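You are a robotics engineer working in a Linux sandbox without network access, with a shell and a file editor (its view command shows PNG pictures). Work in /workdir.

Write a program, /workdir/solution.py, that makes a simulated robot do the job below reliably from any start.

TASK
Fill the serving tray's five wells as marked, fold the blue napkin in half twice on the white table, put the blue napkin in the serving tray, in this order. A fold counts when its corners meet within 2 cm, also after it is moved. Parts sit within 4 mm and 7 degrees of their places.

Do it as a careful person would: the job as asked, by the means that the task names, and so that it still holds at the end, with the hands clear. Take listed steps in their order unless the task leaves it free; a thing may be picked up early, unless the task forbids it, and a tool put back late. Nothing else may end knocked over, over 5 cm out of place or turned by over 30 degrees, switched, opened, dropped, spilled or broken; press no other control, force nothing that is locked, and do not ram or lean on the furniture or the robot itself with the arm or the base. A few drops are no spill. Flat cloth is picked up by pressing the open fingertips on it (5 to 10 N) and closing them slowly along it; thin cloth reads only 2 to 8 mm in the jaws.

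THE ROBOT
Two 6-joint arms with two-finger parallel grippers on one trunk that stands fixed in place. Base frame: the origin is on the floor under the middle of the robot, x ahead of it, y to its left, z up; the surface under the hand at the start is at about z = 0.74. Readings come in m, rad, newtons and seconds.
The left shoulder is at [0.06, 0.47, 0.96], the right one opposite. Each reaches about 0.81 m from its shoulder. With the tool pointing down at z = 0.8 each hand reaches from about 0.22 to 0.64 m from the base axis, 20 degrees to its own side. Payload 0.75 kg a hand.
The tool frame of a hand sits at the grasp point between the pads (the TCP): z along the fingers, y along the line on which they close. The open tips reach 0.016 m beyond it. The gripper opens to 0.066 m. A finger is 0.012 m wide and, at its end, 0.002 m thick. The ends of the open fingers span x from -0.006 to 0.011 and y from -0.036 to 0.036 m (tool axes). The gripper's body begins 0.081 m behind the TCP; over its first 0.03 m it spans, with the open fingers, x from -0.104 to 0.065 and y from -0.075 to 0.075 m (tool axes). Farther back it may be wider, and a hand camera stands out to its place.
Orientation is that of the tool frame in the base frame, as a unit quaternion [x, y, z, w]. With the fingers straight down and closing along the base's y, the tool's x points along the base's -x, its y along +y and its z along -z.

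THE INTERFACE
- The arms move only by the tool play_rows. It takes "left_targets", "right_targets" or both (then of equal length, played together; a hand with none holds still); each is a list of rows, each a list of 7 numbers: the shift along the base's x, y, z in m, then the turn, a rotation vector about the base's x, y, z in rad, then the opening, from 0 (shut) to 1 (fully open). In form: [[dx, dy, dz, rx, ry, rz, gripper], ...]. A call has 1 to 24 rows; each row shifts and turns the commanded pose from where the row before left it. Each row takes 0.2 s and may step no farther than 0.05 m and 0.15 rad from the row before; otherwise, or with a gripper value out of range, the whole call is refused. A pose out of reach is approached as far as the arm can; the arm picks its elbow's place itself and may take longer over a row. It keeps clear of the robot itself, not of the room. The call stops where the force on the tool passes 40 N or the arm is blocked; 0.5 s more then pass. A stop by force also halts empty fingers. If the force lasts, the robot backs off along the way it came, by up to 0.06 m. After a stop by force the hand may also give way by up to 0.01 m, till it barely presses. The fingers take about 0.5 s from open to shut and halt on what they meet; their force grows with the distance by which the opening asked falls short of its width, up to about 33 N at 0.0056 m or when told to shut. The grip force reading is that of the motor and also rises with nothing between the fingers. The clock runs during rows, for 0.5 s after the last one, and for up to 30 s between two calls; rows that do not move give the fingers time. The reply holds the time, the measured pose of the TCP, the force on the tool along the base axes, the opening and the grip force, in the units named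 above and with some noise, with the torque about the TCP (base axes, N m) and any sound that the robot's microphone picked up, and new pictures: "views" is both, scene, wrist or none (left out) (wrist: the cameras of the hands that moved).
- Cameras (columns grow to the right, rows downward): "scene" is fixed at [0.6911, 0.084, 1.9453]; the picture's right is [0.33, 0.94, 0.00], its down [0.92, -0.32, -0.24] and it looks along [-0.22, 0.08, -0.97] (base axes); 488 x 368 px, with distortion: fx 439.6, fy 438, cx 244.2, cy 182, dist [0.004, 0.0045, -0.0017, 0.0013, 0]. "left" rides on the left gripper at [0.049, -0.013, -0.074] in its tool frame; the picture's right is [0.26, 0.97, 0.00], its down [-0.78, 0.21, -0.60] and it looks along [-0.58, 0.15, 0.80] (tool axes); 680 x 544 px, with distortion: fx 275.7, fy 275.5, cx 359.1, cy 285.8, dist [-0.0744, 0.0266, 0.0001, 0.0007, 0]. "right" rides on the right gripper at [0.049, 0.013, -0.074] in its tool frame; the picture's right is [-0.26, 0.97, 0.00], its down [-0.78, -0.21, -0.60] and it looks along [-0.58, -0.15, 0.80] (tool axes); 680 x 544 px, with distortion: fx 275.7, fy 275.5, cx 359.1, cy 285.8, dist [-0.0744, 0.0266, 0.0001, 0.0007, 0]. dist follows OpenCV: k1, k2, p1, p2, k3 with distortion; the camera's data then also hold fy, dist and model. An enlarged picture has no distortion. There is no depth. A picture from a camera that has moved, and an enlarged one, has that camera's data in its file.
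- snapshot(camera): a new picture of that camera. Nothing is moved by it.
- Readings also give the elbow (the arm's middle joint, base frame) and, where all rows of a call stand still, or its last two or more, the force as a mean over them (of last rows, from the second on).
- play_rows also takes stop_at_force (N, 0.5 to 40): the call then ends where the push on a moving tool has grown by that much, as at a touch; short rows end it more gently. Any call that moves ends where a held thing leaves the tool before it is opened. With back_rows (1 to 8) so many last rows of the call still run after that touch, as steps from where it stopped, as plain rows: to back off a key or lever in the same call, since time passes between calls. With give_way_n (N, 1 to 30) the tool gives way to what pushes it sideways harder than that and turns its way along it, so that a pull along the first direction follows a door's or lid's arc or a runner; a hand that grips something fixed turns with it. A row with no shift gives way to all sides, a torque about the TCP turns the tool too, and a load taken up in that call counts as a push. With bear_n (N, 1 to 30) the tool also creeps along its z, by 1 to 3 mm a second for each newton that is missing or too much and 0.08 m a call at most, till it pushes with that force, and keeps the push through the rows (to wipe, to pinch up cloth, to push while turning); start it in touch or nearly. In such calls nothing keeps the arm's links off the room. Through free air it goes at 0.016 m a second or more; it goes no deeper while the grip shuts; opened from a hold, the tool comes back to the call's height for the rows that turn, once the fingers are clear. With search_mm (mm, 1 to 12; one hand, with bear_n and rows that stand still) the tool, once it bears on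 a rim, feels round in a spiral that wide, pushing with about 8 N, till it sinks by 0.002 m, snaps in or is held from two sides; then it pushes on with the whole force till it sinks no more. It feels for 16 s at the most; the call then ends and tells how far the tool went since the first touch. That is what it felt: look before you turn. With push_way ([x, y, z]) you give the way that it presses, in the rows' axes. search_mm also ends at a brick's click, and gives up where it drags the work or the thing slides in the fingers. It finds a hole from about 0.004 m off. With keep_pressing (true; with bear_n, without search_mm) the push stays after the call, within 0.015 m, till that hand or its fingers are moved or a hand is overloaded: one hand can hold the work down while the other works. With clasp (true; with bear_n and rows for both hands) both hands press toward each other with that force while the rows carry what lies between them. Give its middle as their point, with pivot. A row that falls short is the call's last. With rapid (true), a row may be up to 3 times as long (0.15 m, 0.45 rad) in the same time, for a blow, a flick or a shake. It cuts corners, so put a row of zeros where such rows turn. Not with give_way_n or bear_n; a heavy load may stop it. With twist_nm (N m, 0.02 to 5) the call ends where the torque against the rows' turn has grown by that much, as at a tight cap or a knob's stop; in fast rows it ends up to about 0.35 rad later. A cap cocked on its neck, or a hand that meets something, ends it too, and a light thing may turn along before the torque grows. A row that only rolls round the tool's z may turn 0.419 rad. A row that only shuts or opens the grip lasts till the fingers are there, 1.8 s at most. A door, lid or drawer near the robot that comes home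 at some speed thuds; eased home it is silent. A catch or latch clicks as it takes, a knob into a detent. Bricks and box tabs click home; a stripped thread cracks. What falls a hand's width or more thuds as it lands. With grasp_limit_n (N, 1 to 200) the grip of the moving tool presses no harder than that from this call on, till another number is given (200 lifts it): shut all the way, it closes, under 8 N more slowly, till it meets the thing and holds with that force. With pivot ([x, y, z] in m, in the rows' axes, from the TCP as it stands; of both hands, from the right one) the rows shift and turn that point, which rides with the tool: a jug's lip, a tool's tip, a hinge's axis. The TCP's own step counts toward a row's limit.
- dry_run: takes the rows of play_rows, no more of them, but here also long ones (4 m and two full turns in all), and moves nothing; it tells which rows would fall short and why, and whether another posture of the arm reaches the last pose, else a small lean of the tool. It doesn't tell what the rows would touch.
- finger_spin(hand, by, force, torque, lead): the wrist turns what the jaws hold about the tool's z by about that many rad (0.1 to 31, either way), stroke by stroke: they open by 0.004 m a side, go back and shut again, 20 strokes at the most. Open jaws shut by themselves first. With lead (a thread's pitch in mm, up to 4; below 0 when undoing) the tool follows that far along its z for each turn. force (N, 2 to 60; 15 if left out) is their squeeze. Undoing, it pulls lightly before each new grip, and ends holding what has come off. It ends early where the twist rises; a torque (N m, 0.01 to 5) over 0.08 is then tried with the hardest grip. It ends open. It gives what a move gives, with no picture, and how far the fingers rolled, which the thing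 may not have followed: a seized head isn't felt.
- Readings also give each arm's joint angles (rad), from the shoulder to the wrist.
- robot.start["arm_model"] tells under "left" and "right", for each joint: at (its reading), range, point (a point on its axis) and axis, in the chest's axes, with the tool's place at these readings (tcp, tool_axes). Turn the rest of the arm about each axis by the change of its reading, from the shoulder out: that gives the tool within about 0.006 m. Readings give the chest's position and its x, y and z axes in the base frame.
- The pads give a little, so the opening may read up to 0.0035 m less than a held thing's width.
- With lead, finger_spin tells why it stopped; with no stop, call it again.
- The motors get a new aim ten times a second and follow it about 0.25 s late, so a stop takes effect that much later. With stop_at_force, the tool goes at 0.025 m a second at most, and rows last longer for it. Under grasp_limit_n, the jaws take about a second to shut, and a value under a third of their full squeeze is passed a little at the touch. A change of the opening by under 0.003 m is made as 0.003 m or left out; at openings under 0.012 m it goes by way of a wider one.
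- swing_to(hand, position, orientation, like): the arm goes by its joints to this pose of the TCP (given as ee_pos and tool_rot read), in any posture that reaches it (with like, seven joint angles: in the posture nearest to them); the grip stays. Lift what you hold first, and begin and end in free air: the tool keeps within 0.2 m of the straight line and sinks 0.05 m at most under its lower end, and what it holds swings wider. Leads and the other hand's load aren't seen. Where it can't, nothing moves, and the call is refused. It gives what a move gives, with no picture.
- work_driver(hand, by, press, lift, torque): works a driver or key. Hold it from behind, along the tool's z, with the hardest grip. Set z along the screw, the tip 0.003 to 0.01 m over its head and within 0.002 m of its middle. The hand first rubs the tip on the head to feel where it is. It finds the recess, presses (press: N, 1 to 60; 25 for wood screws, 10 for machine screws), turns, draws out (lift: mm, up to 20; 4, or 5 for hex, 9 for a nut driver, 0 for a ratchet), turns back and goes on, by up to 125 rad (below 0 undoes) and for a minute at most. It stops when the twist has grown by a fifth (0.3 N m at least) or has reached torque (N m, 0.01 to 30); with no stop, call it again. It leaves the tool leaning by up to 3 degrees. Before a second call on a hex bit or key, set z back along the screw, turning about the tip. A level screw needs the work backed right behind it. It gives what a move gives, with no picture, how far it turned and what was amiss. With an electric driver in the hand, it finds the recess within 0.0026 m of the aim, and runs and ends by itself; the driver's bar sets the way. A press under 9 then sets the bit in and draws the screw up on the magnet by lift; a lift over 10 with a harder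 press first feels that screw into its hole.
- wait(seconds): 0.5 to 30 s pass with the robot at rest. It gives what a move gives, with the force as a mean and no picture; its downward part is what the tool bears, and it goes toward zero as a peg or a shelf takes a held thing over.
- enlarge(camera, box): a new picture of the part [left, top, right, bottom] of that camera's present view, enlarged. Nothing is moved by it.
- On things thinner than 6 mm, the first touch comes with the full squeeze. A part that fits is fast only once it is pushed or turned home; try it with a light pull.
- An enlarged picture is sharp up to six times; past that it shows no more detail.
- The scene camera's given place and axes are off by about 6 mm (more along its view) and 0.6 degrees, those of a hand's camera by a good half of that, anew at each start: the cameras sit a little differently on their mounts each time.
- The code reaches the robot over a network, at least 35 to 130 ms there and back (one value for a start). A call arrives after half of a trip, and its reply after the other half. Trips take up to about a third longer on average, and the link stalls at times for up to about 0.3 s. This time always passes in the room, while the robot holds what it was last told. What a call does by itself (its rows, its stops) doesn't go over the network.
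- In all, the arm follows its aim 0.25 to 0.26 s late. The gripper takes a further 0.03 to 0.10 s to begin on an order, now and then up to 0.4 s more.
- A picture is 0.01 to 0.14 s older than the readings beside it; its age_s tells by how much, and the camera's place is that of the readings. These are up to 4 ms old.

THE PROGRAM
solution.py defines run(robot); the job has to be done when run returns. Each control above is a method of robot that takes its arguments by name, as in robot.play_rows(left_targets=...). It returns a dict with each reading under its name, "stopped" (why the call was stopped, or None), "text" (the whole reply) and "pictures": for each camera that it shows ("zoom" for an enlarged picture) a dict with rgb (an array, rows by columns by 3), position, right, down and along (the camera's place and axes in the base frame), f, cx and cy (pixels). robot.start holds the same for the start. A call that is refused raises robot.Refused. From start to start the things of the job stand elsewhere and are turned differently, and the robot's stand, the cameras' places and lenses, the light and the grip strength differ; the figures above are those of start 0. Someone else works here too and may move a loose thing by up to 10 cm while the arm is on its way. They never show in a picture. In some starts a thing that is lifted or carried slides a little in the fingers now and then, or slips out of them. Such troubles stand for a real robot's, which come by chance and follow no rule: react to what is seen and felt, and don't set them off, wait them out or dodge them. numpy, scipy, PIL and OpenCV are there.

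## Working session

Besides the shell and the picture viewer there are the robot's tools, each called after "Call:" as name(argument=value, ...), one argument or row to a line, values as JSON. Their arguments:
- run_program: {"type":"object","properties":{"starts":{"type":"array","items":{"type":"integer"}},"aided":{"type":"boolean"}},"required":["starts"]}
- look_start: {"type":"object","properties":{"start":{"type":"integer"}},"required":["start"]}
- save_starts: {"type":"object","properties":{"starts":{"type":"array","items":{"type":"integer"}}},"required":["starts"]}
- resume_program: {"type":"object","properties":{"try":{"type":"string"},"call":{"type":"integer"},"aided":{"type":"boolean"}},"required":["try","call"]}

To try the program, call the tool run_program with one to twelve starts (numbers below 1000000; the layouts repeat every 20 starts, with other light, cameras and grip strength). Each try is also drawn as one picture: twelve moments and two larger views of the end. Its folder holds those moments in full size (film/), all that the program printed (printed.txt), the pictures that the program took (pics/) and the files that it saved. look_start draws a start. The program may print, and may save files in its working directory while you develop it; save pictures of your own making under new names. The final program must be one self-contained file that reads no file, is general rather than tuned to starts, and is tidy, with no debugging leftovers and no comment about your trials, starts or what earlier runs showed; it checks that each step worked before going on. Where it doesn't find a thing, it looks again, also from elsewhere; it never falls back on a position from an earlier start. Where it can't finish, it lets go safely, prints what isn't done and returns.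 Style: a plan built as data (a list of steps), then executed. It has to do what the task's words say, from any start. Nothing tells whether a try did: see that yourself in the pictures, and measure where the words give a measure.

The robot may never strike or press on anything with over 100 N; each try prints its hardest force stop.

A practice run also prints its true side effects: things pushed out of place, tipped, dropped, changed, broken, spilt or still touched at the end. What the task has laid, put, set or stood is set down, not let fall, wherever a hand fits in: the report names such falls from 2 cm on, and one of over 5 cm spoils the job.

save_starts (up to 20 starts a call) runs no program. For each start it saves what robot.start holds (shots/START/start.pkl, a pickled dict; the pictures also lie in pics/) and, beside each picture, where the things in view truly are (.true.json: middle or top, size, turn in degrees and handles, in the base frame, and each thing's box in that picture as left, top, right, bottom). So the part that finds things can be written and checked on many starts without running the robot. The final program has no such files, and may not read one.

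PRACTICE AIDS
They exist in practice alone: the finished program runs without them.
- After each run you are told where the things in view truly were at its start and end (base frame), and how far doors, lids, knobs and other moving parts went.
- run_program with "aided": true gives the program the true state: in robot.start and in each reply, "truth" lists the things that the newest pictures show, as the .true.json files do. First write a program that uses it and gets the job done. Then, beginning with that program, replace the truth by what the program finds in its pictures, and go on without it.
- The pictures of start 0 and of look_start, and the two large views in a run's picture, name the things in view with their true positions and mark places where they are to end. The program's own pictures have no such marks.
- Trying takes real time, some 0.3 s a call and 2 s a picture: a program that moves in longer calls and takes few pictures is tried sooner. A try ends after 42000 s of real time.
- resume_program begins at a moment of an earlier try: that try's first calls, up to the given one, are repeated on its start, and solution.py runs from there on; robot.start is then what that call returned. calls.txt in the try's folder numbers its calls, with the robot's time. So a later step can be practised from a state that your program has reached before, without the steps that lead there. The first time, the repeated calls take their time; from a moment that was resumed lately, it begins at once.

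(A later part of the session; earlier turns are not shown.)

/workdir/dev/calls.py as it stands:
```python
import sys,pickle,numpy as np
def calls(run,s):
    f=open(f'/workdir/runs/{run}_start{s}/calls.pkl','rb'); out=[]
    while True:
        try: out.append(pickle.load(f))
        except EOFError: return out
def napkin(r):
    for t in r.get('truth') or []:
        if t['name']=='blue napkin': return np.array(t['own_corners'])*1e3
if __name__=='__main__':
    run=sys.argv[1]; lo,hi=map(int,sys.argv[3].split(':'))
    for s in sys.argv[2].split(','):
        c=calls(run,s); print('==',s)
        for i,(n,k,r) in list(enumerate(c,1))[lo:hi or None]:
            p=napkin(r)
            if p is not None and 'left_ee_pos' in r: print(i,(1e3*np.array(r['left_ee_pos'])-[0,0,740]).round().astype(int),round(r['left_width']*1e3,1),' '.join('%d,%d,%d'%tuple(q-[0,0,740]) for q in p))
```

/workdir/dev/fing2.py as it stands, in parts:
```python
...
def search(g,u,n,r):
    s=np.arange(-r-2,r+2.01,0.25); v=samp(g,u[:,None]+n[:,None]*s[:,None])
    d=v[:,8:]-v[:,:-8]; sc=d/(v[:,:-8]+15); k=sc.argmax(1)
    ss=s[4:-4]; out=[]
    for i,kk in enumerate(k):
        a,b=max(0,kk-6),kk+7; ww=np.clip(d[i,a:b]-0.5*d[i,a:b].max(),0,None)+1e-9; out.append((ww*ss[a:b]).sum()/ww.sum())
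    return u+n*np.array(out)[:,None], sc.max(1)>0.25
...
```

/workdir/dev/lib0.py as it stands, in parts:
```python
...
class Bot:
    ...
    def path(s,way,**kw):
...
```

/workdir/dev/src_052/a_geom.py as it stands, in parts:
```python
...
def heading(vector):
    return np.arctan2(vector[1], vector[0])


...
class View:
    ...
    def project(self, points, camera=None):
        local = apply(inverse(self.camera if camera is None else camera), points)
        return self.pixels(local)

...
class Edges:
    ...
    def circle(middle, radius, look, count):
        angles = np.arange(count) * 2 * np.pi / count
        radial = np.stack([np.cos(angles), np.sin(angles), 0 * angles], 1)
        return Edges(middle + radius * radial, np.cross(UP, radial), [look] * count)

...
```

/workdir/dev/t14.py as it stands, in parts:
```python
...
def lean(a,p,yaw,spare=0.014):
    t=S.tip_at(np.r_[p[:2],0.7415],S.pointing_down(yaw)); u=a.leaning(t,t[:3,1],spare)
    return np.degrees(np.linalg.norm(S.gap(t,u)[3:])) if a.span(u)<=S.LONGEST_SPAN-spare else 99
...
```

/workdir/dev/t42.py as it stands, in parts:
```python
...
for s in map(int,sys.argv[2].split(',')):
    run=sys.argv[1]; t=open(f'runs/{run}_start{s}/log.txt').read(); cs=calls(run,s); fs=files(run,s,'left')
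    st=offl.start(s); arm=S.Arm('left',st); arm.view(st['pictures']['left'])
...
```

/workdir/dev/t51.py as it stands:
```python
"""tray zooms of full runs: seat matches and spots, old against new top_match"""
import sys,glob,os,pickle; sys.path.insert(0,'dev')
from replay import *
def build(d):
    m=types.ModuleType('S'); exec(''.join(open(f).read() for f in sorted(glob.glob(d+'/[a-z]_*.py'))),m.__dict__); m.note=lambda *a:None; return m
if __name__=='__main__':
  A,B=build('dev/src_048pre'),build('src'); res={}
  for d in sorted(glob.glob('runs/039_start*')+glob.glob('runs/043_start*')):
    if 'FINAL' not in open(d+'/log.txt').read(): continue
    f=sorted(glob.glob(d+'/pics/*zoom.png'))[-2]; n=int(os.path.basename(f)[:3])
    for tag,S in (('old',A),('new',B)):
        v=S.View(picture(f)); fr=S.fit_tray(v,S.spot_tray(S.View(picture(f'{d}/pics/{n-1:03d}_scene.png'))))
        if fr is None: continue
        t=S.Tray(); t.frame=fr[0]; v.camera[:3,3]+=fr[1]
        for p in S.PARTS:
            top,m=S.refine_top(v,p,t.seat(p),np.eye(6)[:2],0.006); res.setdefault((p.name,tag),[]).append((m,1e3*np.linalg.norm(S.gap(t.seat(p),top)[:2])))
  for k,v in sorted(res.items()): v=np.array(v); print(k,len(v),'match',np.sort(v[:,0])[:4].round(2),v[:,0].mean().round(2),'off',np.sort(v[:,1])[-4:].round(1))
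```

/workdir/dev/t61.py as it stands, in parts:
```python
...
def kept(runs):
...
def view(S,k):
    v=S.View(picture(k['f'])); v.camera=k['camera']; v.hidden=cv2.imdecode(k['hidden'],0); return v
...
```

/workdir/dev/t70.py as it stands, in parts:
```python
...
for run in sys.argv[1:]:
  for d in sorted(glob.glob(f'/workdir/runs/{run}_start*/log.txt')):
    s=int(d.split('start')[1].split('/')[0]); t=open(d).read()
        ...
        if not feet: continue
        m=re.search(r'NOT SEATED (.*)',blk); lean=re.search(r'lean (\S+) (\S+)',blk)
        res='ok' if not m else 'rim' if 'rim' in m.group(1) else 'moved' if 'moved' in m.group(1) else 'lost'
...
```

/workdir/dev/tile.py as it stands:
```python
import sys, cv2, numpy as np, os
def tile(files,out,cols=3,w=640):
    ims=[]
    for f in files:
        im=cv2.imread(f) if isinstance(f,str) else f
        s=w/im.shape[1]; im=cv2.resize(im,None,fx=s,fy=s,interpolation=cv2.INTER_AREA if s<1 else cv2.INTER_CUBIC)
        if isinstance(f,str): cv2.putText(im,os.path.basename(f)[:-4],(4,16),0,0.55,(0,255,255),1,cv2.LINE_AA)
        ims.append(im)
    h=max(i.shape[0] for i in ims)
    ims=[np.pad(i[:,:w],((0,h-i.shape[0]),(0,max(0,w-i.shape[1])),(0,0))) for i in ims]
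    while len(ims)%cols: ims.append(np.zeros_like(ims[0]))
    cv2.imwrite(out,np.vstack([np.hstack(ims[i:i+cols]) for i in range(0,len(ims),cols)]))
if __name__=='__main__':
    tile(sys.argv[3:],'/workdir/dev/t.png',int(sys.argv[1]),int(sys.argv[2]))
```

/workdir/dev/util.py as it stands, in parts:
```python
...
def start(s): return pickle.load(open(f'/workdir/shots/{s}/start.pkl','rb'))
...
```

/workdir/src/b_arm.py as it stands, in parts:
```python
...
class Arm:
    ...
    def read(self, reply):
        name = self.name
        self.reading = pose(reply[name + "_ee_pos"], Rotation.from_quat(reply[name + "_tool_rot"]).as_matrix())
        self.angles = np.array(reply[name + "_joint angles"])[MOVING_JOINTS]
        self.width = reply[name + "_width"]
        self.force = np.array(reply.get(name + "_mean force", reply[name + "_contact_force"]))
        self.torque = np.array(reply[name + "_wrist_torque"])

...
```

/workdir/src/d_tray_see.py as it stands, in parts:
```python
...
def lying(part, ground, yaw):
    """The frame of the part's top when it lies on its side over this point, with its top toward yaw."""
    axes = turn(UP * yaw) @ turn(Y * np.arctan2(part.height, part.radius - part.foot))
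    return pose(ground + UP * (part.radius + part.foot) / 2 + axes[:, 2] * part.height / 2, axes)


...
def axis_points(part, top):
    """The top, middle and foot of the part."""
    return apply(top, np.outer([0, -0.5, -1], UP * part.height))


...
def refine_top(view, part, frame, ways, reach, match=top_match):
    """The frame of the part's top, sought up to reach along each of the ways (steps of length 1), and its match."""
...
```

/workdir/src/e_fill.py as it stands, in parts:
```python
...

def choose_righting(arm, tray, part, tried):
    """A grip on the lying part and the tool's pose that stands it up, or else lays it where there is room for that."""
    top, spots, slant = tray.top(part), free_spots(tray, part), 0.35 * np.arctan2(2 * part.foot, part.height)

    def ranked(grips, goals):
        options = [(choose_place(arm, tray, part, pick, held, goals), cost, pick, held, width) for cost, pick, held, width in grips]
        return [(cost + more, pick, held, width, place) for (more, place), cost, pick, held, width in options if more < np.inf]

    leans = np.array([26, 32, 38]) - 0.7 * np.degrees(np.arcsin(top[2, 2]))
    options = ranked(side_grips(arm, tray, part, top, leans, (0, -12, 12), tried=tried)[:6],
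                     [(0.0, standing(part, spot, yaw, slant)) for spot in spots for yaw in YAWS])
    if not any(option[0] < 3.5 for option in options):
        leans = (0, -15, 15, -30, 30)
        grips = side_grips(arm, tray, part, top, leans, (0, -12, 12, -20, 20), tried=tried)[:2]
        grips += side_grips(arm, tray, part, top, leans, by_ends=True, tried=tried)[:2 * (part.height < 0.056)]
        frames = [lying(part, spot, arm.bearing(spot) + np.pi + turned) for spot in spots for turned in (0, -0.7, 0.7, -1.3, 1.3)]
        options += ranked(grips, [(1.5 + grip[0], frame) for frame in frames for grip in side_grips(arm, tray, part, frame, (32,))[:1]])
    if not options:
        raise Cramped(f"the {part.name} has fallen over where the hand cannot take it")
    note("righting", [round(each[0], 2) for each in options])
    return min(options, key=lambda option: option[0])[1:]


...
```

```bash
cd /workdir && sed -n '/STEP stand the butter/,/STEP stand the dip/p' runs/054_start125/log.txt | grep -vE 'spotted|seated\?|ends|bearings|sighted|tray fit|shakers' | cut -c1-130 | sed -n '1,42p;68,130p'
```

```text
STEP stand the butter pot in its well 5
    grips butter pot 2.32 lean 0.0 0.0 [148.1 149.8] room 23 9
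[6] t=18.8 (32) | l [561.4 325.4 824.5] e[0.1 0.1 0.7] F[ 3. -0.  2.] w65.9 
[7] t=20.1 (34) | l [562.4 324.5 810.1] e[ 0.1 -0.3  1.1] F[-0.  1.  3.] w65.9 
[8] t=21.5 (35) | l [561.6 325.5 783.4] e[-0.8  0.7 -1.6] F[-3.  1.  2.] w65.9 
[9] t=23.7 (38) | l [560.8 325.4 780.2] e[-0.8  0.  -3.2] F[-4.  2.  2.] w39.2 
    off centre butter pot 0.003 [ 5.   0.2 -5.1]
[10] t=27.2 (42) | l [340.6 443.2 822.8] e[-0.7  0.4 -1. ] F[ 0. -1.  2.] w39.2 
    in hand 0.74 0.78 [-0.2  0.1 -0.7 -0.7 -1.   0. ]
    foot butter pot [-1.8  1.8 17.1]
[11] t=28.6 (44) | l [341.4 442.9 816.5] e[-0.5  0.3 -0.4] F[ 1. -0.  2.] w39.2 
    in hand 0.73 0.77 [-0.2  0.1 -0.5 -2.9 -4.1  0.1]
    foot butter pot [-0.6  0.5 10.7]
[12] t=30.0 (46) | l [341.6 442.9 811.6] e[-0.5  0.5 -0.3] F[-2. -0.  3.] w39.2 
    in hand 0.74 0.78 [-0.2  0.1 -0.7 -2.9 -4.1  0.1]
    foot butter pot [-0.7  0.5  5.5]
[13] t=31.1 (48) | l [341.5 442.7 810.4] e[-0.7  0.3  0.4] F[-2.  1.  2.] w39.2 
    in hand 0.74 0.78 [-0.2  0.1 -0.5 -5.1 -7.1  0.1]
    foot butter pot [-0.7  0.5  4.3]
[14] t=32.3 (50) | l [342.8 441.3 809.1] e[ 0.5 -1.   0.1] F[-3. -0.  3.] w39.2 
    in hand 0.74 0.77 [-0.2  0.1 -0.5 -5.  -7.2  0.2]
    foot butter pot [ 0.6 -1.4  3.1]
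[15] t=33.4 (53) | l [341.8 443.7 807.1] e[-0.4  1.2 -0.9] F[-4.  1.  1.] w39.2 
    in hand 0.74 0.78 [-0.2  0.1 -0.5 -2.9 -4.1  0.1]
    foot butter pot [-0.8  1.7  1.3]
[16] t=34.8 (55) | l [343.7 442.4 801.7] e[ 1.1 -0.1  0.7] F[-1. -0.  4.] w39.2 
    in hand 0.75 0.78 [-0.2  0.1 -0.5 -2.9 -4.1  0.1]
    foot butter pot [ 1.5 -0.2 -4.4]
[17] t=36.4 (57) | l [340.7 444.3 794.4] e[-2.   1.9  1.3] F[-4.  0. 12.] w38.9 
    reached [ -2.2   2.  -11.6]
[18] t=38.2 (60) | l [342.3 443.  809.2] e[ 0.3 -0.6 -2.6] F[ 2. -0. -4.] w38.9 
    in hand 0.41 0.55 [  -2.6    1.8    1.  -126.4 -184.6    4.3]
    foot butter pot [-0.3  1.   3.5]
[19] t=39.7 (62) | l [344.3 443.9 804.1] e[1.9 0.1 3.2] F[-2.  2.  9.] w38.9 
    in hand 0.39 0.56 [  -2.6    1.8    0.7 -121.  -174.6    2.6]
    NOT SEATED the butter pot or the tray has moved
[20] t=40.9 (64) | l [344.9 442.8 831.6] e[ 0.8 -1.3 -2.5] F[-2.  0. -6.] w38.9 
[22] t=44.3 (72) | l [560.5 341.7 820.3] e[ 0.8 -0.8  0.6] F[ 0. -1.  3.] w38.5 
[23] t=45.6 (73) | l [560.7 341.3 792.7] e[ 1.  -1.2  1.1] F[ 2. -0.  2.] w38.5 
[24] t=47.8 (75) | l [560.  341.7 778.7] e[ -0.7   0.3 -14.1] F[ 1. -1.  2.] w38.5 
[25] t=49.4 (76) | l [560.  342.6 778. ] e[ 0.   0.9 -0.6] F[-1.  1. -1.] w60.3 
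[26] t=50.8 (77) | l [562.8 342.6 838. ] e[2.6 0.4 5.3] F[ 2. -0. -5.] w60.3 
    in hand 0.45 0.78 [  2.9   0.8   0.9 -47.2 175.    1.5]
    NOT SEATED the butter pot or the tray has moved
[43] t=91.1 (120) | l [341.6 438.6 842.8] e[ 0.5 -0.1  0.5] F[-1.  1. -7.] w39.2 
[45] t=94.7 (126) | l [561.9 340.7 830.6] e[3.4 3.4 6.7] F[2. 0. 2.] w38.9 
[46] t=96.1 (127) | l [559.4 338.7 798.3] e[1.  1.5 2.3] F[ 2. -0.  3.] w38.9 
[47] t=98.3 (129) | l [559.1 338.6 785.1] e[ -0.3  -0.2 -13.2] F[ 1. -0.  3.] w38.9 
[48] t=100.3 (131) | l [558.  336.8 786.5] e[-1.1 -1.8  1.4] F[-12.   4.   2.] w60.7 
[49] t=101.7 (132) | l [561.4 333.2 845. ] e[ 2.7 -3.7  3.8] F[-1.  0. -5.] w60.7 
[50] t=107.2 (135) | l [ 254.2  546.3 1000.5] e[ 1.7 -4.3  5.8] F[5. 2. 2.] w60.7 | r [ 239.7 -498.9  998.9] e[-0.3  1.1 -1.1] F[1
[51] t=108.2 (136) | l [ 241.8  555.8 1004.3] e[ 2.4 -4.2  4.5] F[5. 2. 2.] w60.7 | r [ 239.6 -498.9  998.8] e[-0.4  1.1 -1.2] F[2
[54] t=112.6 (142) | l [473.3 425.8 909.8] e[ 0.1 -2.5  5. ] F[-9.  1. -1.] w63.6 
[55] t=115.6 (145) | l [463.7 367.5 905.9] e[ 0.7 -1.5  1. ] F[-8.  3. -0.] w63.6 
    grips butter pot 2.82 lean 16.0 1.0 [166.1 135.2] room 17 8
[56] t=123.7 (154) | l [553.3 337.2 827.1] e[ 1.9 -1.9  4. ] F[ 2. -0.  3.] w63.6 
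[57] t=125.0 (155) | l [549.4 338.7 805.1] e[-2.9  0.4 -3.2] F[-5.  2.  3.] w63.6 
[58] t=126.3 (156) | l [552.8 338.6 786.6] e[ 0.3 -0.1  2.4] F[-3.  1.  3.] w63.6 
[59] t=128.0 (158) | l [553.3 337.1 786.3] e[ 0.5 -1.5 -0.3] F[-6.  2.  3.] w41.1 
    off centre butter pot 0.003 [1.6 0.  2.2]
[60] t=131.3 (162) | l [344.  435.5 834.6] e[ 1.9 -4.3  4.1] F[ 1. -2.  3.] w41.1 
    in hand 0.75 0.76 [  0.    0.   -0.1 -10.4 -22.7  -0.2]
    foot butter pot [ 0.7 -3.9 21.7]
[61] t=132.9 (164) | l [341.2 439.4 823.3] e[-1.9  0.8 -0.4] F[-1. -0.  2.] w41.1 
    in hand 0.75 0.78 [  0.    0.   -0.4  -8.1 -16.9  -0.3]
    foot butter pot [-2.3  0.6 10.7]
[62] t=134.3 (166) | l [343.5 440.7 819.7] e[-0.1  1.6  1.1] F[-1.  1.  2.] w41.1 
    in hand 0.75 0.76 [  0.    0.   -0.1 -10.4 -22.7  -0.5]
    foot butter pot [0.2 1.9 6.6]
[63] t=135.4 (168) | l [344.  437.9 816.4] e[ 0.2 -1.3 -0.4] F[-1. -1.  2.] w41.1 
    in hand 0.73 0.75 [  0.    0.   -0.4  -7.4 -17.2   0. ]
    foot butter pot [-0.1 -1.6  3.9]
[64] t=136.6 (169) | l [343.8 439.9 816.2] e[-0.   0.7  0.5] F[-2.  1.  2.] w41.1 
    in hand 0.73 0.75 [  0.    0.   -0.4  -7.8 -17.1  -0.3]
    foot butter pot [-0.2  1.4  3.3]
[65] t=137.7 (171) | l [343.8 438.9 814.4] e[-0.2 -0.1 -0.3] F[-2.  2.  2.] w41.1 
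    in hand 0.73 0.75 [  0.    0.   -0.2  -7.4 -17.2  -0.1]
    foot butter pot [-0.3 -0.5  2.1]
[66] t=139.1 (173) | l [345.4 438.5 809.8] e[ 1.  -0.8  2. ] F[ 1. -1.  4.] w41.1 
    in hand 0.72 0.73 [  0.    0.   -0.2  -7.2 -17.3  -0. ]
    foot butter pot [ 1.8 -0.9 -3.3]
[67] t=140.7 (175) | l [343.  440.7 800.2] e[-1.4  1.4  0.3] F[-5.  3. 13.] w40.7 
    reached [ -1.7   1.3 -12.6]
[68] t=141.9 (176) | l [342.  441.5 798.2] e[-1.   0.7 -1.9] F[-4.  2.  6.] w50.7 
[69] t=143.3 (177) | l [344.4 439.6 845.8] e[ 1.7 -1.6  0.9] F[-1.  0. -7.] w50.7 
[70] t=148.0 (180) | l [ 241.3  556.4 1003.6] e[ 1.9 -3.6  3.9] F[-0. -1. -4.] w50.7 | r [ 240.4 -500.1 1001.9] e[ 0.4 -0.1  1.9] 
[73] t=152.9 (185) | l [ 120.2  694.8 1005. ] e[ 0.4 -4.9  5.3] F[-1. -5. -4.] w50.7 | r [ 119.8 -659.1 1000. ] e[-0.2  0.9  0. ] 
[76] t=158.7 (193) | l [475.9 424.3 910.7] e[ 1.  -3.2  6. ] F[-9.  1. -1.] w63.6 
[77] t=161.8 (195) | l [465.8 366.6 906.1] e[ 1.1 -1.6  1.2] F[-2.  1.  2.] w63.6 
    grips juice glass 1.74 lean 0.0 0.0 [-85.  -87.9] room 51 41
[78] t=167.2 (200) | l [495.1 474.9 867.7] e[ 2.4 -2.7  6. ] F[ 1. -0.  3.] w63.6 
[79] t=168.5 (201) | l [492.1 477.7 845.2] e[-1.8  0.2 -1.9] F[-0. -1.  2.] w63.6 
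[80] t=170.0 (202) | l [494.2 478.1 818.2] e[0.1 0.5 1.3] F[-4.  0.  2.] w63.6 
[81] t=171.2 (203) | l [494.7 478.2 818.1] e[ 0.5  0.1 -0.1] F[-2.  0.  1.] w54.0 
    off centre juice glass 0.0024 [2.  0.3 1.2]
[82] t=174.5 (207) | l [327.4 301.9 864.3] e[ 3.1 -3.2  2.4] F[ 7. -4. -4.] w54.0 
    in hand 0.64 0.65 [ 0.   0.   0.2 -6.5  3.7  0.2]
    foot juice glass [ 3.5 -2.5 19.8]
[83] t=176.1 (210) | l [325.2 303.8 857.3] e[-0.1  0.5  2.1] F[-1.  1.  1.] w54.0 
    in hand 0.63 0.64 [   0.9    1.6   -0.2 -110.2   63.8    6.3]
    foot juice glass [-0.3  0.7 13.4]
[84] t=177.6 (212) | l [324.2 302.6 849.9] e[-1.5 -0.6 -0.2] F[-2.  1.  2.] w54.0 
    in hand 0.6 0.63 [  1.5   2.6   1.9 -41.   23.8   2.8]
    foot juice glass [-1.5 -0.4  6.1]
[85] t=178.8 (214) | l [324.9 303.1 847.8] e[-0.7  0.2 -0.3] F[-2.  2.  2.] w54.0 
```

```bash
cd /workdir && python3 dev/pic2.py 3 520 054:154:left:56,58 054:125:left:15,16,18,68
```

```text
(no output)
```

View /workdir/dev/t.png

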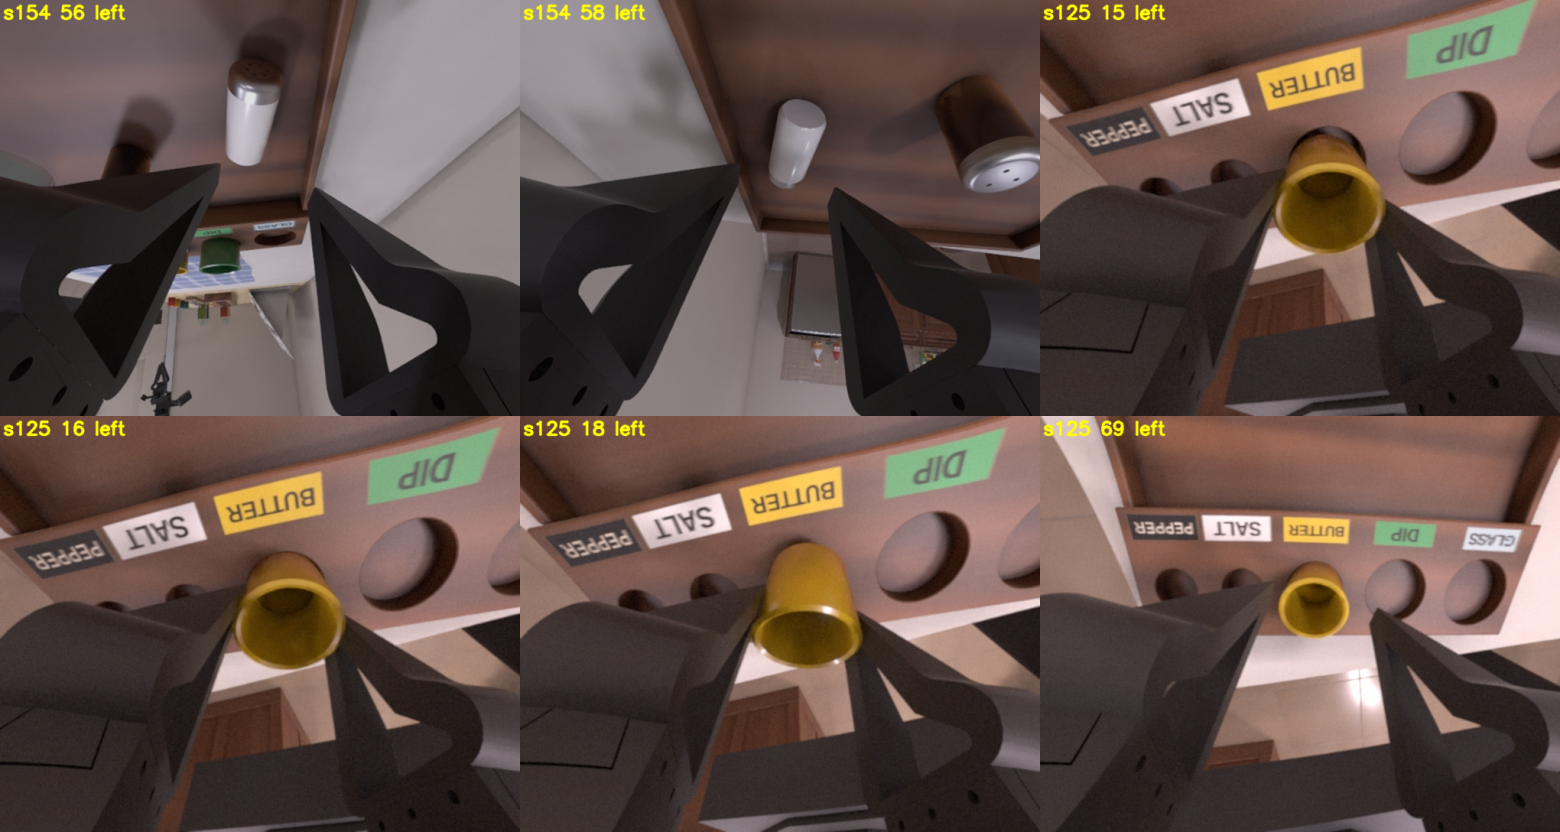

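```bash
cd /workdir && cat > dev/t71.py <<'E'
"""true tilt of the held part through each seating"""
import sys,re,glob; sys.path.insert(0,'dev')
from calls import *
for run in sys.argv[1:]:
  for d in sorted(glob.glob(f'runs/{run}_start*')):
    s=d.split('start')[1]
    try: C=calls(run,s); txt=open(d+'/log.txt').read()
    except OSError: continue
    for blk in re.split(r'\n    grips ',txt)[1:]:
        part=blk.split()[0]; blk=blk.split('\n    righting')[0].split('\nSTEP')[0]; m=re.search(r'NOT SEATED (.*)',blk); lean=re.search(r'lean (\S+) (\S+)',blk); lean=float(lean.group(1))*float(lean.group(2))
        if m: blk=blk[:m.start()]
        out=[]; n=None; big=False
        for l in blk.split('\n'):
            if l.startswith('['): n=int(l[1:l.index(']')]); F=re.search(r'F\[(.*?)\]',l); F=F and F.group(1).split()[-1]
            f=re.match(r'\s+(?:foot \w+ \w+|reached) \[(.*?)\]',l)
            if f:
                t=next((t for t in C[n-1][2].get('truth') or [] if part in t['name'] and 'tilt' in t),None); e=np.array(f.group(1).split(),float)
                out.append(f"({e[0]:.1f},{e[1]:.1f},{e[2]:.0f})t{t and t['tilt']}F{F}"); big|=bool(t and t['tilt']>6)
        t=n and next((t for t in C[n-1][2].get('truth') or [] if part in t['name'] and 'tilt' in t),None)
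        if (m and 'moved' in m.group(1)) or big: print(run,s,part,lean,(m.group(1)[-12:] if m else 'OK'),'n',n,len(out),' '.join(out[-3:]),'last tilt',t and t['tilt'])
E
python3 dev/t71.py 054 053 052 051 050 049 043
```

```text
054 120 butter 22.0 ay has moved n 10 0  last tilt 1
054 120 butter 22.0 ay has moved n 28 0  last tilt 7
054 122 pepper -43.0 ay has moved n 109 6 (-0.4,0.8,3)t4F2. (1.0,-0.3,4)t4F3. (0.4,0.5,3)t4F2. last tilt 4
054 122 juice -22.0 ay has moved n 202 0  last tilt 13
054 122 juice -43.0 ay has moved n 222 0  last tilt 2
054 122 juice -43.0 ay has moved n 242 0  last tilt 2
054 125 butter 0.0 ay has moved n 19 9 (1.5,-0.2,-4)t1F4. (-2.2,2.0,-12)t16F12. (-0.3,1.0,4)t17F-4. last tilt 17
054 125 butter 0.0 ay has moved n 42 5 (-0.0,0.5,6)t1F3. (-0.2,0.6,-5)t2F4. (4.7,1.5,-10)t15F7. last tilt 15
054 125 butter 16.0 OK n 77 8 (-0.3,-0.5,2)t1F2. (1.8,-0.9,-3)t1F4. (-1.7,1.3,-13)t16F13. last tilt 16
054 130 pepper -43.0 t on the rim n 139 17 (0.8,0.8,5)t8F-4. (-2.0,1.3,1)t7F-1. (-2.1,-0.2,-1)t8F5. last tilt 8
054 134 juice -28.0 ay has moved n 65 0  last tilt 5
054 136 pepper -43.0 t on the rim n 67 20 (-2.4,1.2,2)t13F-6. (-1.4,0.4,6)t13F-3. (0.5,0.9,-1)t13F3. last tilt 13
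054 136 pepper -28.0 t on the rim n 121 13 (-0.1,2.4,-0)t10F2. (2.9,0.9,12)t9F-1. (0.4,1.2,-0)t10F10. last tilt 10
054 154 butter 0.0 OK n 25 13 (-0.3,-1.5,3)t2F1. (-0.2,-0.0,-3)t2F1. (-0.2,0.6,-13)t2F4. last tilt 0
054 154 dip 8.0 ay has moved n 30 0  last tilt 7
053 62 pepper -43.0 t on the rim n 86 20 (-1.8,1.0,2)t7F-6. (1.1,-0.4,5)t7F-5. (-0.8,1.2,-1)t7F3. last tilt 7
053 62 pepper -33.0 t on the rim n 130 23 (1.3,-1.3,8)t9F-4. (2.5,0.8,9)t10F-4. (1.1,0.4,-1)t9F4. last tilt 9
053 70 dip -33.0 OK n 38 15 (4.0,0.4,8)t12F-4. (-2.1,-0.3,-6)t13F3. (0.3,-0.8,-11)t13F5. last tilt 0
053 70 pepper -38.0 t on the rim n 74 18 (-0.4,0.1,1)t10F-6. (0.2,-0.1,2)t10F-4. (0.4,-1.1,-2)t10F3. last tilt 10
053 72 pepper 16.0 ay has moved n 71 0  last tilt 1
053 74 salt 8.0 ay has moved n 44 4 (-1.0,0.1,10)t1F2. (-1.1,0.1,6)t1F2. (1.4,-0.4,4)t0F2. last tilt 1
053 76 pepper -43.0 t on the rim n 85 20 (2.4,-1.1,4)t13F-5. (0.9,-0.5,4)t13F-5. (-0.0,0.4,-0)t14F6. last tilt 14
053 76 juice 16.0 ay has moved n 124 0  last tilt 2
053 83 salt -33.0 t on the rim n 95 20 (4.1,-0.9,20)t6F1. (-0.8,0.6,0)t7F6. (-0.2,0.1,-0)t8F8. last tilt 8
052 21 pepper 16.0 ay has moved n 96 0  last tilt 1
052 23 pepper -43.0 ay has moved n 61 0  last tilt 11
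052 23 pepper -38.0 OK n 89 5 (0.5,0.3,5)t12F2. (-0.2,-0.3,-4)t12F3. (-0.5,-1.5,-12)t13F2. last tilt 0
052 25 pepper 0.0 ay has moved n 54 8 (0.5,-1.4,-2)t7F9. (-2.3,-1.5,3)t8F-5. (-1.3,-0.2,3)t8F-4. last tilt 7
052 33 pepper -33.0 t on the rim n 121 16 (2.1,0.7,5)t2F2. (-0.8,0.2,0)t3F1. (1.0,0.7,-2)t7F5. last tilt 7
052 44 pepper 16.0 ay has moved n 56 0  last tilt 1
052 44 pepper 16.0 ay has moved n 73 0  last tilt 2
051 10 pepper -43.0 ay has moved n 58 6 (-0.1,0.9,5)t1F2. (1.6,1.3,5)t1F3. (-0.5,-1.2,1)t1F3. last tilt 1
051 11 salt 0.0 ay has moved n 133 0  last tilt 3
051 13 pepper -38.0 ay has moved n 52 1 (6.0,-1.8,22)t3F2. last tilt 2
051 16 pepper -43.0 ay has moved n 67 1 (1.3,-3.0,31)t14F1. last tilt 15
050 1 pepper -8.0 ay has moved n 23 0  last tilt 61
050 110 dip -28.0 ay has moved n 66 7 (-0.5,0.5,3)t1F2. (-1.2,0.2,-4)t1F2. (2.5,2.3,-9)t9F5. last tilt 7
050 111 pepper 0.0 ay has moved n 47 0  last tilt 0
050 6 pepper 16.0 ay has moved n 80 1 (3.5,-7.2,24)t0F2. last tilt 1
049 9 pepper 8.0 ay has moved n 158 0  last tilt 1
043 60 butter 28.0 ay has moved n 11 0  last tilt 3
043 60 butter 22.0 ay has moved n 29 0  last tilt 4
043 63 butter 38.0 ay has moved n 18 8 (-0.7,0.1,1)t1F-2. (1.0,-0.3,-4)t2F2. (2.6,-1.4,-5)t1F8. last tilt 3
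043 65 dip 0.0 OK n 27 5 (0.3,0.0,6)t0F1. (-1.7,0.6,-5)t1F4. (2.0,-2.1,-12)t10F5. last tilt 0
043 65 pepper 8.0 ay has moved n 44 0  last tilt 1
043 68 pepper 16.0 ay has moved n 46 0  last tilt 1
043 70 pepper -43.0 ay has moved n 55 6 (-1.1,1.2,1)t17F2. (-0.8,-0.9,3)t18F1. (1.6,0.3,4)t17F2. last tilt 18
043 74 salt 8.0 ay has moved n 62 0  last tilt 1
043 77 dip 16.0 ay has moved n 32 8 (1.3,-0.1,2)t1F2. (-2.0,0.0,-5)t2F3. (1.1,-3.4,-10)t10F7. last tilt 9
```

```bash
cd /workdir && sed -n '/^\[69\]/,/^\[77\]/p' runs/054_start125/log.txt | grep -E 'butter|^\[7[03]' | cut -c1-130; echo; sed -n '/STEP check/,$p' runs/054_start131/log.txt | grep -vE '^\[|ends' | cut -c1-130 | head -24; cat dev/t65.py | head -40
```

```text
    seated? butter pot 0.52 [-7.7  3.4]
[70] t=148.0 (180) | l [ 241.3  556.4 1003.6] e[ 1.9 -3.6  3.9] F[-0. -1. -4.] w50.7 | r [ 240.4 -500.1 1001.9] e[ 0.4 -0.1  1.9] 
    seated? butter pot 0.34 [-6.   4.5]
    spotted butter pot spot_standing True 0.11 [410.7 410.6 788. ]
    spotted butter pot spot_lying True -0.07 [595.1 385.  767.5]
    spotted butter pot spot_standing False 0.29 [340.9 440.9 803. ]
    spotted butter pot spot_lying False 0.29 [334.7 461.5 782.5]
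[73] t=152.9 (185) | l [ 120.2  694.8 1005. ] e[ 0.4 -4.9  5.3] F[-1. -5. -4.] w50.7 | r [ 119.8 -659.1 1000. ] e[-0.2  0.9  0. ] 
    seated? butter pot 0.35 [-8.1  6.6]
    spotted butter pot spot_standing True 0.1 [410.8 409.9 788. ]
    spotted butter pot spot_lying True -0.08 [546.2 398.3 767.5]
    spotted butter pot spot_standing False 0.27 [341.  440.9 803. ]
    spotted butter pot spot_lying False 0.3 [335.  461.3 782.5]

STEP check the filled tray 185
    tray fit 286 0.67 [ -0.2  -1.1  -1.3   0.    0.  -11.8]
    seated? butter pot 0.67 [ 0.7 -1.8]
    seated? dip pot 0.46 [-1. -1.]
    seated? salt shaker 0.68 [-0.8 -3.5]
    seated? pepper shaker 0.75 [ 1.9 -4.3]
    seated? juice glass 0.44 [-1.  -0.4]
    spotted pepper shaker spot_standing True 0.3 [650.8 294.8 799.5]
    spotted pepper shaker spot_lying True 0.44 [472.5 371.4 759. ]
    spotted pepper shaker spot_standing False 0.72 [413.2 506.8 814.5]
SPREAD END 12 [[-7, -7, 7], [0, -1, 7], [0, 1, 8], [5, -6, 9]] at [661, 273] top 0.77 0.27
FINAL seated 4 margins [23, 15] [62, 24] sides [182, 183]
TROUBLE a part has left its well
import sys; sys.path.insert(0,'/workdir/dev')
from t61 import *
S=build('/workdir/src'); UP=S.UP
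for k in sorted(kept(sys.argv[1].split(',')),key=lambda k:k['part']):
    if k['truth']['tilt']>100 or 'shaker' not in k['part']: continue
    p=next(p for p in S.PARTS if p.name==k['part']); v=view(S,k)
    top=k['top']; ends=S.axis_points(p,top); out=[]
    for yaw in S.heading(top[:3,2])+np.array([0,np.pi]):
        g=S.lying(p,np.r_[ends[1,:2],ends[:,2].min()-p.foot],yaw)
        g,m=S.refine_top(v,p,g,S.ROLLING_WAYS,0.01,S.side_match); f,fit=S.refine_top(v,p,g,S.ROLLING_WAYS,0.003,S.outline_match)
        d=S.unit(v.camera[:3,3]-f[:3,3])@f[:3,2]
        h=S.refine_top(v,p,f,np.eye(6)[:2],0.003,S.close_match)[1] if d>0.52 else -1
        out.append((round(d,2),round(h,2),round(S.cap_contrast(v,p,g)+S.cap_contrast(v,p,f),2)))
    print(k['tag'][4:],p.name[:4],'FLIP'*(k['tilts'][-1]>150),k['truth']['tilt'],[tuple(map(float,o)) for o in out])
```

```bash
cd /workdir && cat dev/t61.py dev/t62.py; ls runs/*/kept.pkl | cut -d_ -f1 | sort | uniq -c
```

```text
"""hand views of lying parts with the true direction"""
import sys,time,re; sys.path.insert(0,'/workdir/dev')
from t51 import *
def kept(runs):
    out=[]
    for d in sorted(sum((glob.glob(f'/workdir/runs/{r}_start*') for r in runs),[])):
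        if not os.path.exists(d+'/kept.pkl'): continue
        run,s=os.path.basename(d).split('_start'); c=calls(run,int(s)); f=open(d+'/kept.pkl','rb')
        ids=sorted({int(os.path.basename(x).split('_')[0]) for x in glob.glob(d+'/pics/*.png')})[1:]
        ids=dict(zip([i for i,(a,k,r) in enumerate(c,1) if a in('snapshot','enlarge') or k.get('views') not in (None,'none')],ids))
        while True:
            try: k=pickle.load(f)
            except EOFError: break
            if k['kind']!='lying': continue
            k['f']=f"{d}/pics/{ids[k['call']]:03d}_left.png"; k['tag']=f"{run}_{s}/{k['call']}"
            name=k['part']; tl=[t['tilt'] for i in range(k['call'],min(len(c),k['call']+6)) for t in (c[i][2].get('truth') or []) if name in t['name'] and 'tilt' in t and 'label' not in t['name']]
            k['tilts']=tl; z=max(i for i in ids if i<k['call'] and c[i-1][0]=='enlarge'); k['zoom']=f"{d}/pics/{ids[z]:03d}_zoom.png"; out.append(k)
    return out
def view(S,k):
    v=S.View(picture(k['f'])); v.camera=k['camera']; v.hidden=cv2.imdecode(k['hidden'],0); return v
if __name__=='__main__':
    S=build('/workdir/src'); T=[]
    for k in kept(['050']):
        if not re.search(sys.argv[1],k['part']) or k['truth']['tilt']>100: continue
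        p=next(p for p in S.PARTS if p.name==k['part']); v=view(S,k); top,m=S.refine_top(v,p,k['top'],S.ROLLING_WAYS,0.008,S.side_match)
        mid=v.project(S.axis_points(p,top)); x,y=mid[1].astype(int); im=cv2.copyMakeBorder(cv2.imread(k['f']),200,200,200,200,0); r=85
        t=cv2.resize(im[y+200-r:y+200+r,x+200-r:x+200+r],(240,240)); cv2.circle(t,((mid[0]-[x-r,y-r])*240/2/r).astype(int),2,(0,0,255),-1)
        cv2.putText(t,f"{k['tag'][4:]} {k['tilts'][-1:]}",(3,14),0,0.5,(0,255,255),1); T.append(t)
    T+=[0*T[0]]*(-len(T)%6); cv2.imwrite('dev/t.png',np.vstack([np.hstack(T[i:i+6]) for i in range(0,len(T),6)]))
import sys; sys.path.insert(0,'/workdir/dev')
from t61 import *
S=build('/workdir/src'); Z={}; UP=S.UP
for k in sorted(kept(sys.argv[1].split(',')),key=lambda k:k['part']):
    if k['truth']['tilt']>100: continue
    p=next(p for p in S.PARTS if p.name==k['part']); v=view(S,k); L=[]; S.note=lambda *a:L.append(a)
    z=S.View(picture(k['zoom'])); n=int(os.path.basename(k['zoom'])[:3]); fr=S.fit_tray(z,S.spot_tray(S.View(picture(k['zoom'][:-12]+f'{n-1:03d}_scene.png'))))
    top,m=S.refine_lying(v,p,k['top'],fr[0],0.01); e=L[-1][1]
    if (top[:3,2]@k['top'][:3,2]<0)!=(k['tilts'][-1]>150) or top[2,2]>0.15 or min(e[0][0],e[1][0])>0.8*max(e[0][0],e[1][0]): print(k['tag'][4:],p.name[:4],'FLIP'*(k['tilts'][-1]>150),k['truth']['tilt'],e)
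     12 runs/039
     12 runs/043
      5 runs/049
     12 runs/050
     12 runs/051
     12 runs/052
     12 runs/053
     12 runs/054
```

```bash
cd /workdir && cat dev/t51.py | head -20; OMP_NUM_THREADS=1 python3 - <<'E'
import sys; sys.path.insert(0,'/workdir/dev')
from t61 import *
K=kept(['050','051','052','054']); import collections
print(collections.Counter(k['part'] for k in K)); print(K[0]['truth'])
for k in K[-14:]: print(k['tag'],k['part'],k['truth']['centre'],k['truth']['tilt'],k['truth']['yaw'],k['truth'].get('size'),round(np.degrees(np.arctan2(k['top'][1,2],k['top'][0,2]))),k['tilts'])
E
```

```text
"""tray zooms of full runs: seat matches and spots, old against new top_match"""
import sys,glob,os,pickle; sys.path.insert(0,'dev')
from replay import *
def build(d):
    m=types.ModuleType('S'); exec(''.join(open(f).read() for f in sorted(glob.glob(d+'/[a-z]_*.py'))),m.__dict__); m.note=lambda *a:None; return m
if __name__=='__main__':
  A,B=build('dev/src_048pre'),build('src'); res={}
  for d in sorted(glob.glob('runs/039_start*')+glob.glob('runs/043_start*')):
    if 'FINAL' not in open(d+'/log.txt').read(): continue
    f=sorted(glob.glob(d+'/pics/*zoom.png'))[-2]; n=int(os.path.basename(f)[:3])
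    for tag,S in (('old',A),('new',B)):
        v=S.View(picture(f)); fr=S.fit_tray(v,S.spot_tray(S.View(picture(f'{d}/pics/{n-1:03d}_scene.png'))))
        if fr is None: continue
        t=S.Tray(); t.frame=fr[0]; v.camera[:3,3]+=fr[1]
        for p in S.PARTS:
            top,m=S.refine_top(v,p,t.seat(p),np.eye(6)[:2],0.006); res.setdefault((p.name,tag),[]).append((m,1e3*np.linalg.norm(S.gap(t.seat(p),top)[:2])))
  for k,v in sorted(res.items()): v=np.array(v); print(k,len(v),'match',np.sort(v[:,0])[:4].round(2),v[:,0].mean().round(2),'off',np.sort(v[:,1])[-4:].round(1))
Counter({'pepper shaker': 61, 'salt shaker': 55, 'butter pot': 42, 'dip pot': 17, 'juice glass': 5})
{'name': 'white salt shaker', 'centre': [0.609, 0.246, 0.76], 'size': [0.027, 0.027, 0.055], 'yaw': 108.0, 'tilt': 90, 'foot_top_z': [0.741, 0.778]}
054_131/42 salt shaker [0.483, 0.311, 0.76] 90 63.0 [0.027, 0.027, 0.055] 153 [90, 90, 90, 91, 90, 91]
054_131/56 salt shaker [0.55, 0.292, 0.76] 90 143.0 [0.027, 0.027, 0.055] -127 [90, 90, 90, 9, 9, 9]
054_136/91 pepper shaker [0.42, 0.324, 0.76] 90 14.0 [0.027, 0.027, 0.055] 108 [90, 90, 90, 8, 9, 8]
054_154/56 salt shaker [0.624, 0.431, 0.76] 90 172.0 [0.027, 0.027, 0.055] 81 [90, 90, 90, 90, 90, 170]
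054_154/58 salt shaker [0.624, 0.431, 0.76] 90 172.0 [0.027, 0.027, 0.055] -99 [90, 90, 90, 170, 171, 171]
054_154/96 salt shaker [0.609, 0.451, 0.773] 180 -170.0 [0.027, 0.027, 0.055] -82 [180, 180, 180, 180, 180, 180]
054_154/109 salt shaker [0.609, 0.451, 0.773] 180 -170.0 [0.027, 0.027, 0.055] 0 [180, 180, 180, 180, 180, 180]
054_154/110 salt shaker [0.609, 0.451, 0.773] 180 -170.0 [0.027, 0.027, 0.055] 1 [180, 180, 180, 180, 180, 180]
054_154/138 salt shaker [0.609, 0.451, 0.773] 180 -170.0 [0.027, 0.027, 0.055] 1 [180, 180, 180, 180, 180, 180]
054_154/140 salt shaker [0.609, 0.451, 0.773] 180 -170.0 [0.027, 0.027, 0.055] 1 [180, 180, 180, 180, 180, 180]
054_154/142 salt shaker [0.609, 0.451, 0.773] 180 -170.0 [0.027, 0.027, 0.055] 0 [180, 180, 180, 180, 180, 180]
054_154/153 salt shaker [0.609, 0.451, 0.773] 180 -170.0 [0.027, 0.027, 0.055] 1 [180, 180, 180, 180, 180, 180]
054_154/164 salt shaker [0.609, 0.451, 0.773] 180 -170.0 [0.027, 0.027, 0.055] 1 [180, 180, 180, 180, 180, 180]
054_154/165 salt shaker [0.609, 0.451, 0.773] 180 -170.0 [0.027, 0.027, 0.055] 0 [180, 180, 180, 180, 180, 180]
```

```bash
cd /workdir && cat > dev/t72.py <<'E'
"""labelled hand views of lying shakers"""
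import sys; sys.path.insert(0,'/workdir/dev')
from t61 import *
S=build('/workdir/src'); K=[k for k in kept(['050','051','052','054']) if 'shaker' in k['part'] and 60<k['truth']['tilt']<100]
out=[]
for k in K:
    run,rest=k['tag'].split('_'); s,n=rest.split('/'); log=open(f'runs/{run}_start{s}/log.txt').read()
    same=[j for j in K if j['tag'].split('/')[0]==k['tag'].split('/')[0] and j['part']==k['part'] and np.linalg.norm(np.subtract(j['truth']['centre'],k['truth']['centre']))<0.004]
    j=same[-1]; m=re.search(r'lying sighted \S+ \[(.*?)\]',log[log.index(f"\n[{j['call']}]"):]); step=np.array(m.group(1).split(),float)
    chosen=j['top'][:3,2]*(-1 if abs(step[5])>2000 else 1); t=j['tilts'][-1]
    k['label']=chosen if t<40 else -chosen if t>140 else None
    if k['label'] is not None: out.append(k)
print(len(K),len(out)); pickle.dump(out,open('dev/t72.pkl','wb'))
T=[]
for k in out:
    p=next(p for p in S.PARTS if p.name==k['part']); v=view(S,k); c=np.array(k['truth']['centre']); 
    top=S.lying(p,np.r_[S.axis_points(p,k['top'])[1,:2],S.axis_points(p,k['top'])[:,2].min()-p.foot],S.heading(k['label'])); top,m=S.refine_top(v,p,top,S.ROLLING_WAYS,0.015,S.side_match)
    mid=v.project(S.axis_points(p,top)); x,y=mid[1].astype(int); im=cv2.copyMakeBorder(cv2.imread(k['f']),200,200,200,200,0); r=70
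    t=cv2.resize(im[y+200-r:y+200+r,x+200-r:x+200+r],(150,150)); cv2.circle(t,((mid[0]-[x-r,y-r])*150/2/r).astype(int),2,(0,0,255),-1)
    cv2.putText(t,f"{len(T)}",(3,14),0,0.5,(0,255,255),1); T.append(t)
T+=[0*T[0]]*(-len(T)%11); cv2.imwrite('dev/t.png',np.vstack([np.hstack(T[i:i+11]) for i in range(0,len(T),11)]))
E
OMP_NUM_THREADS=1 python3 dev/t72.py
```

```text
101 73
```

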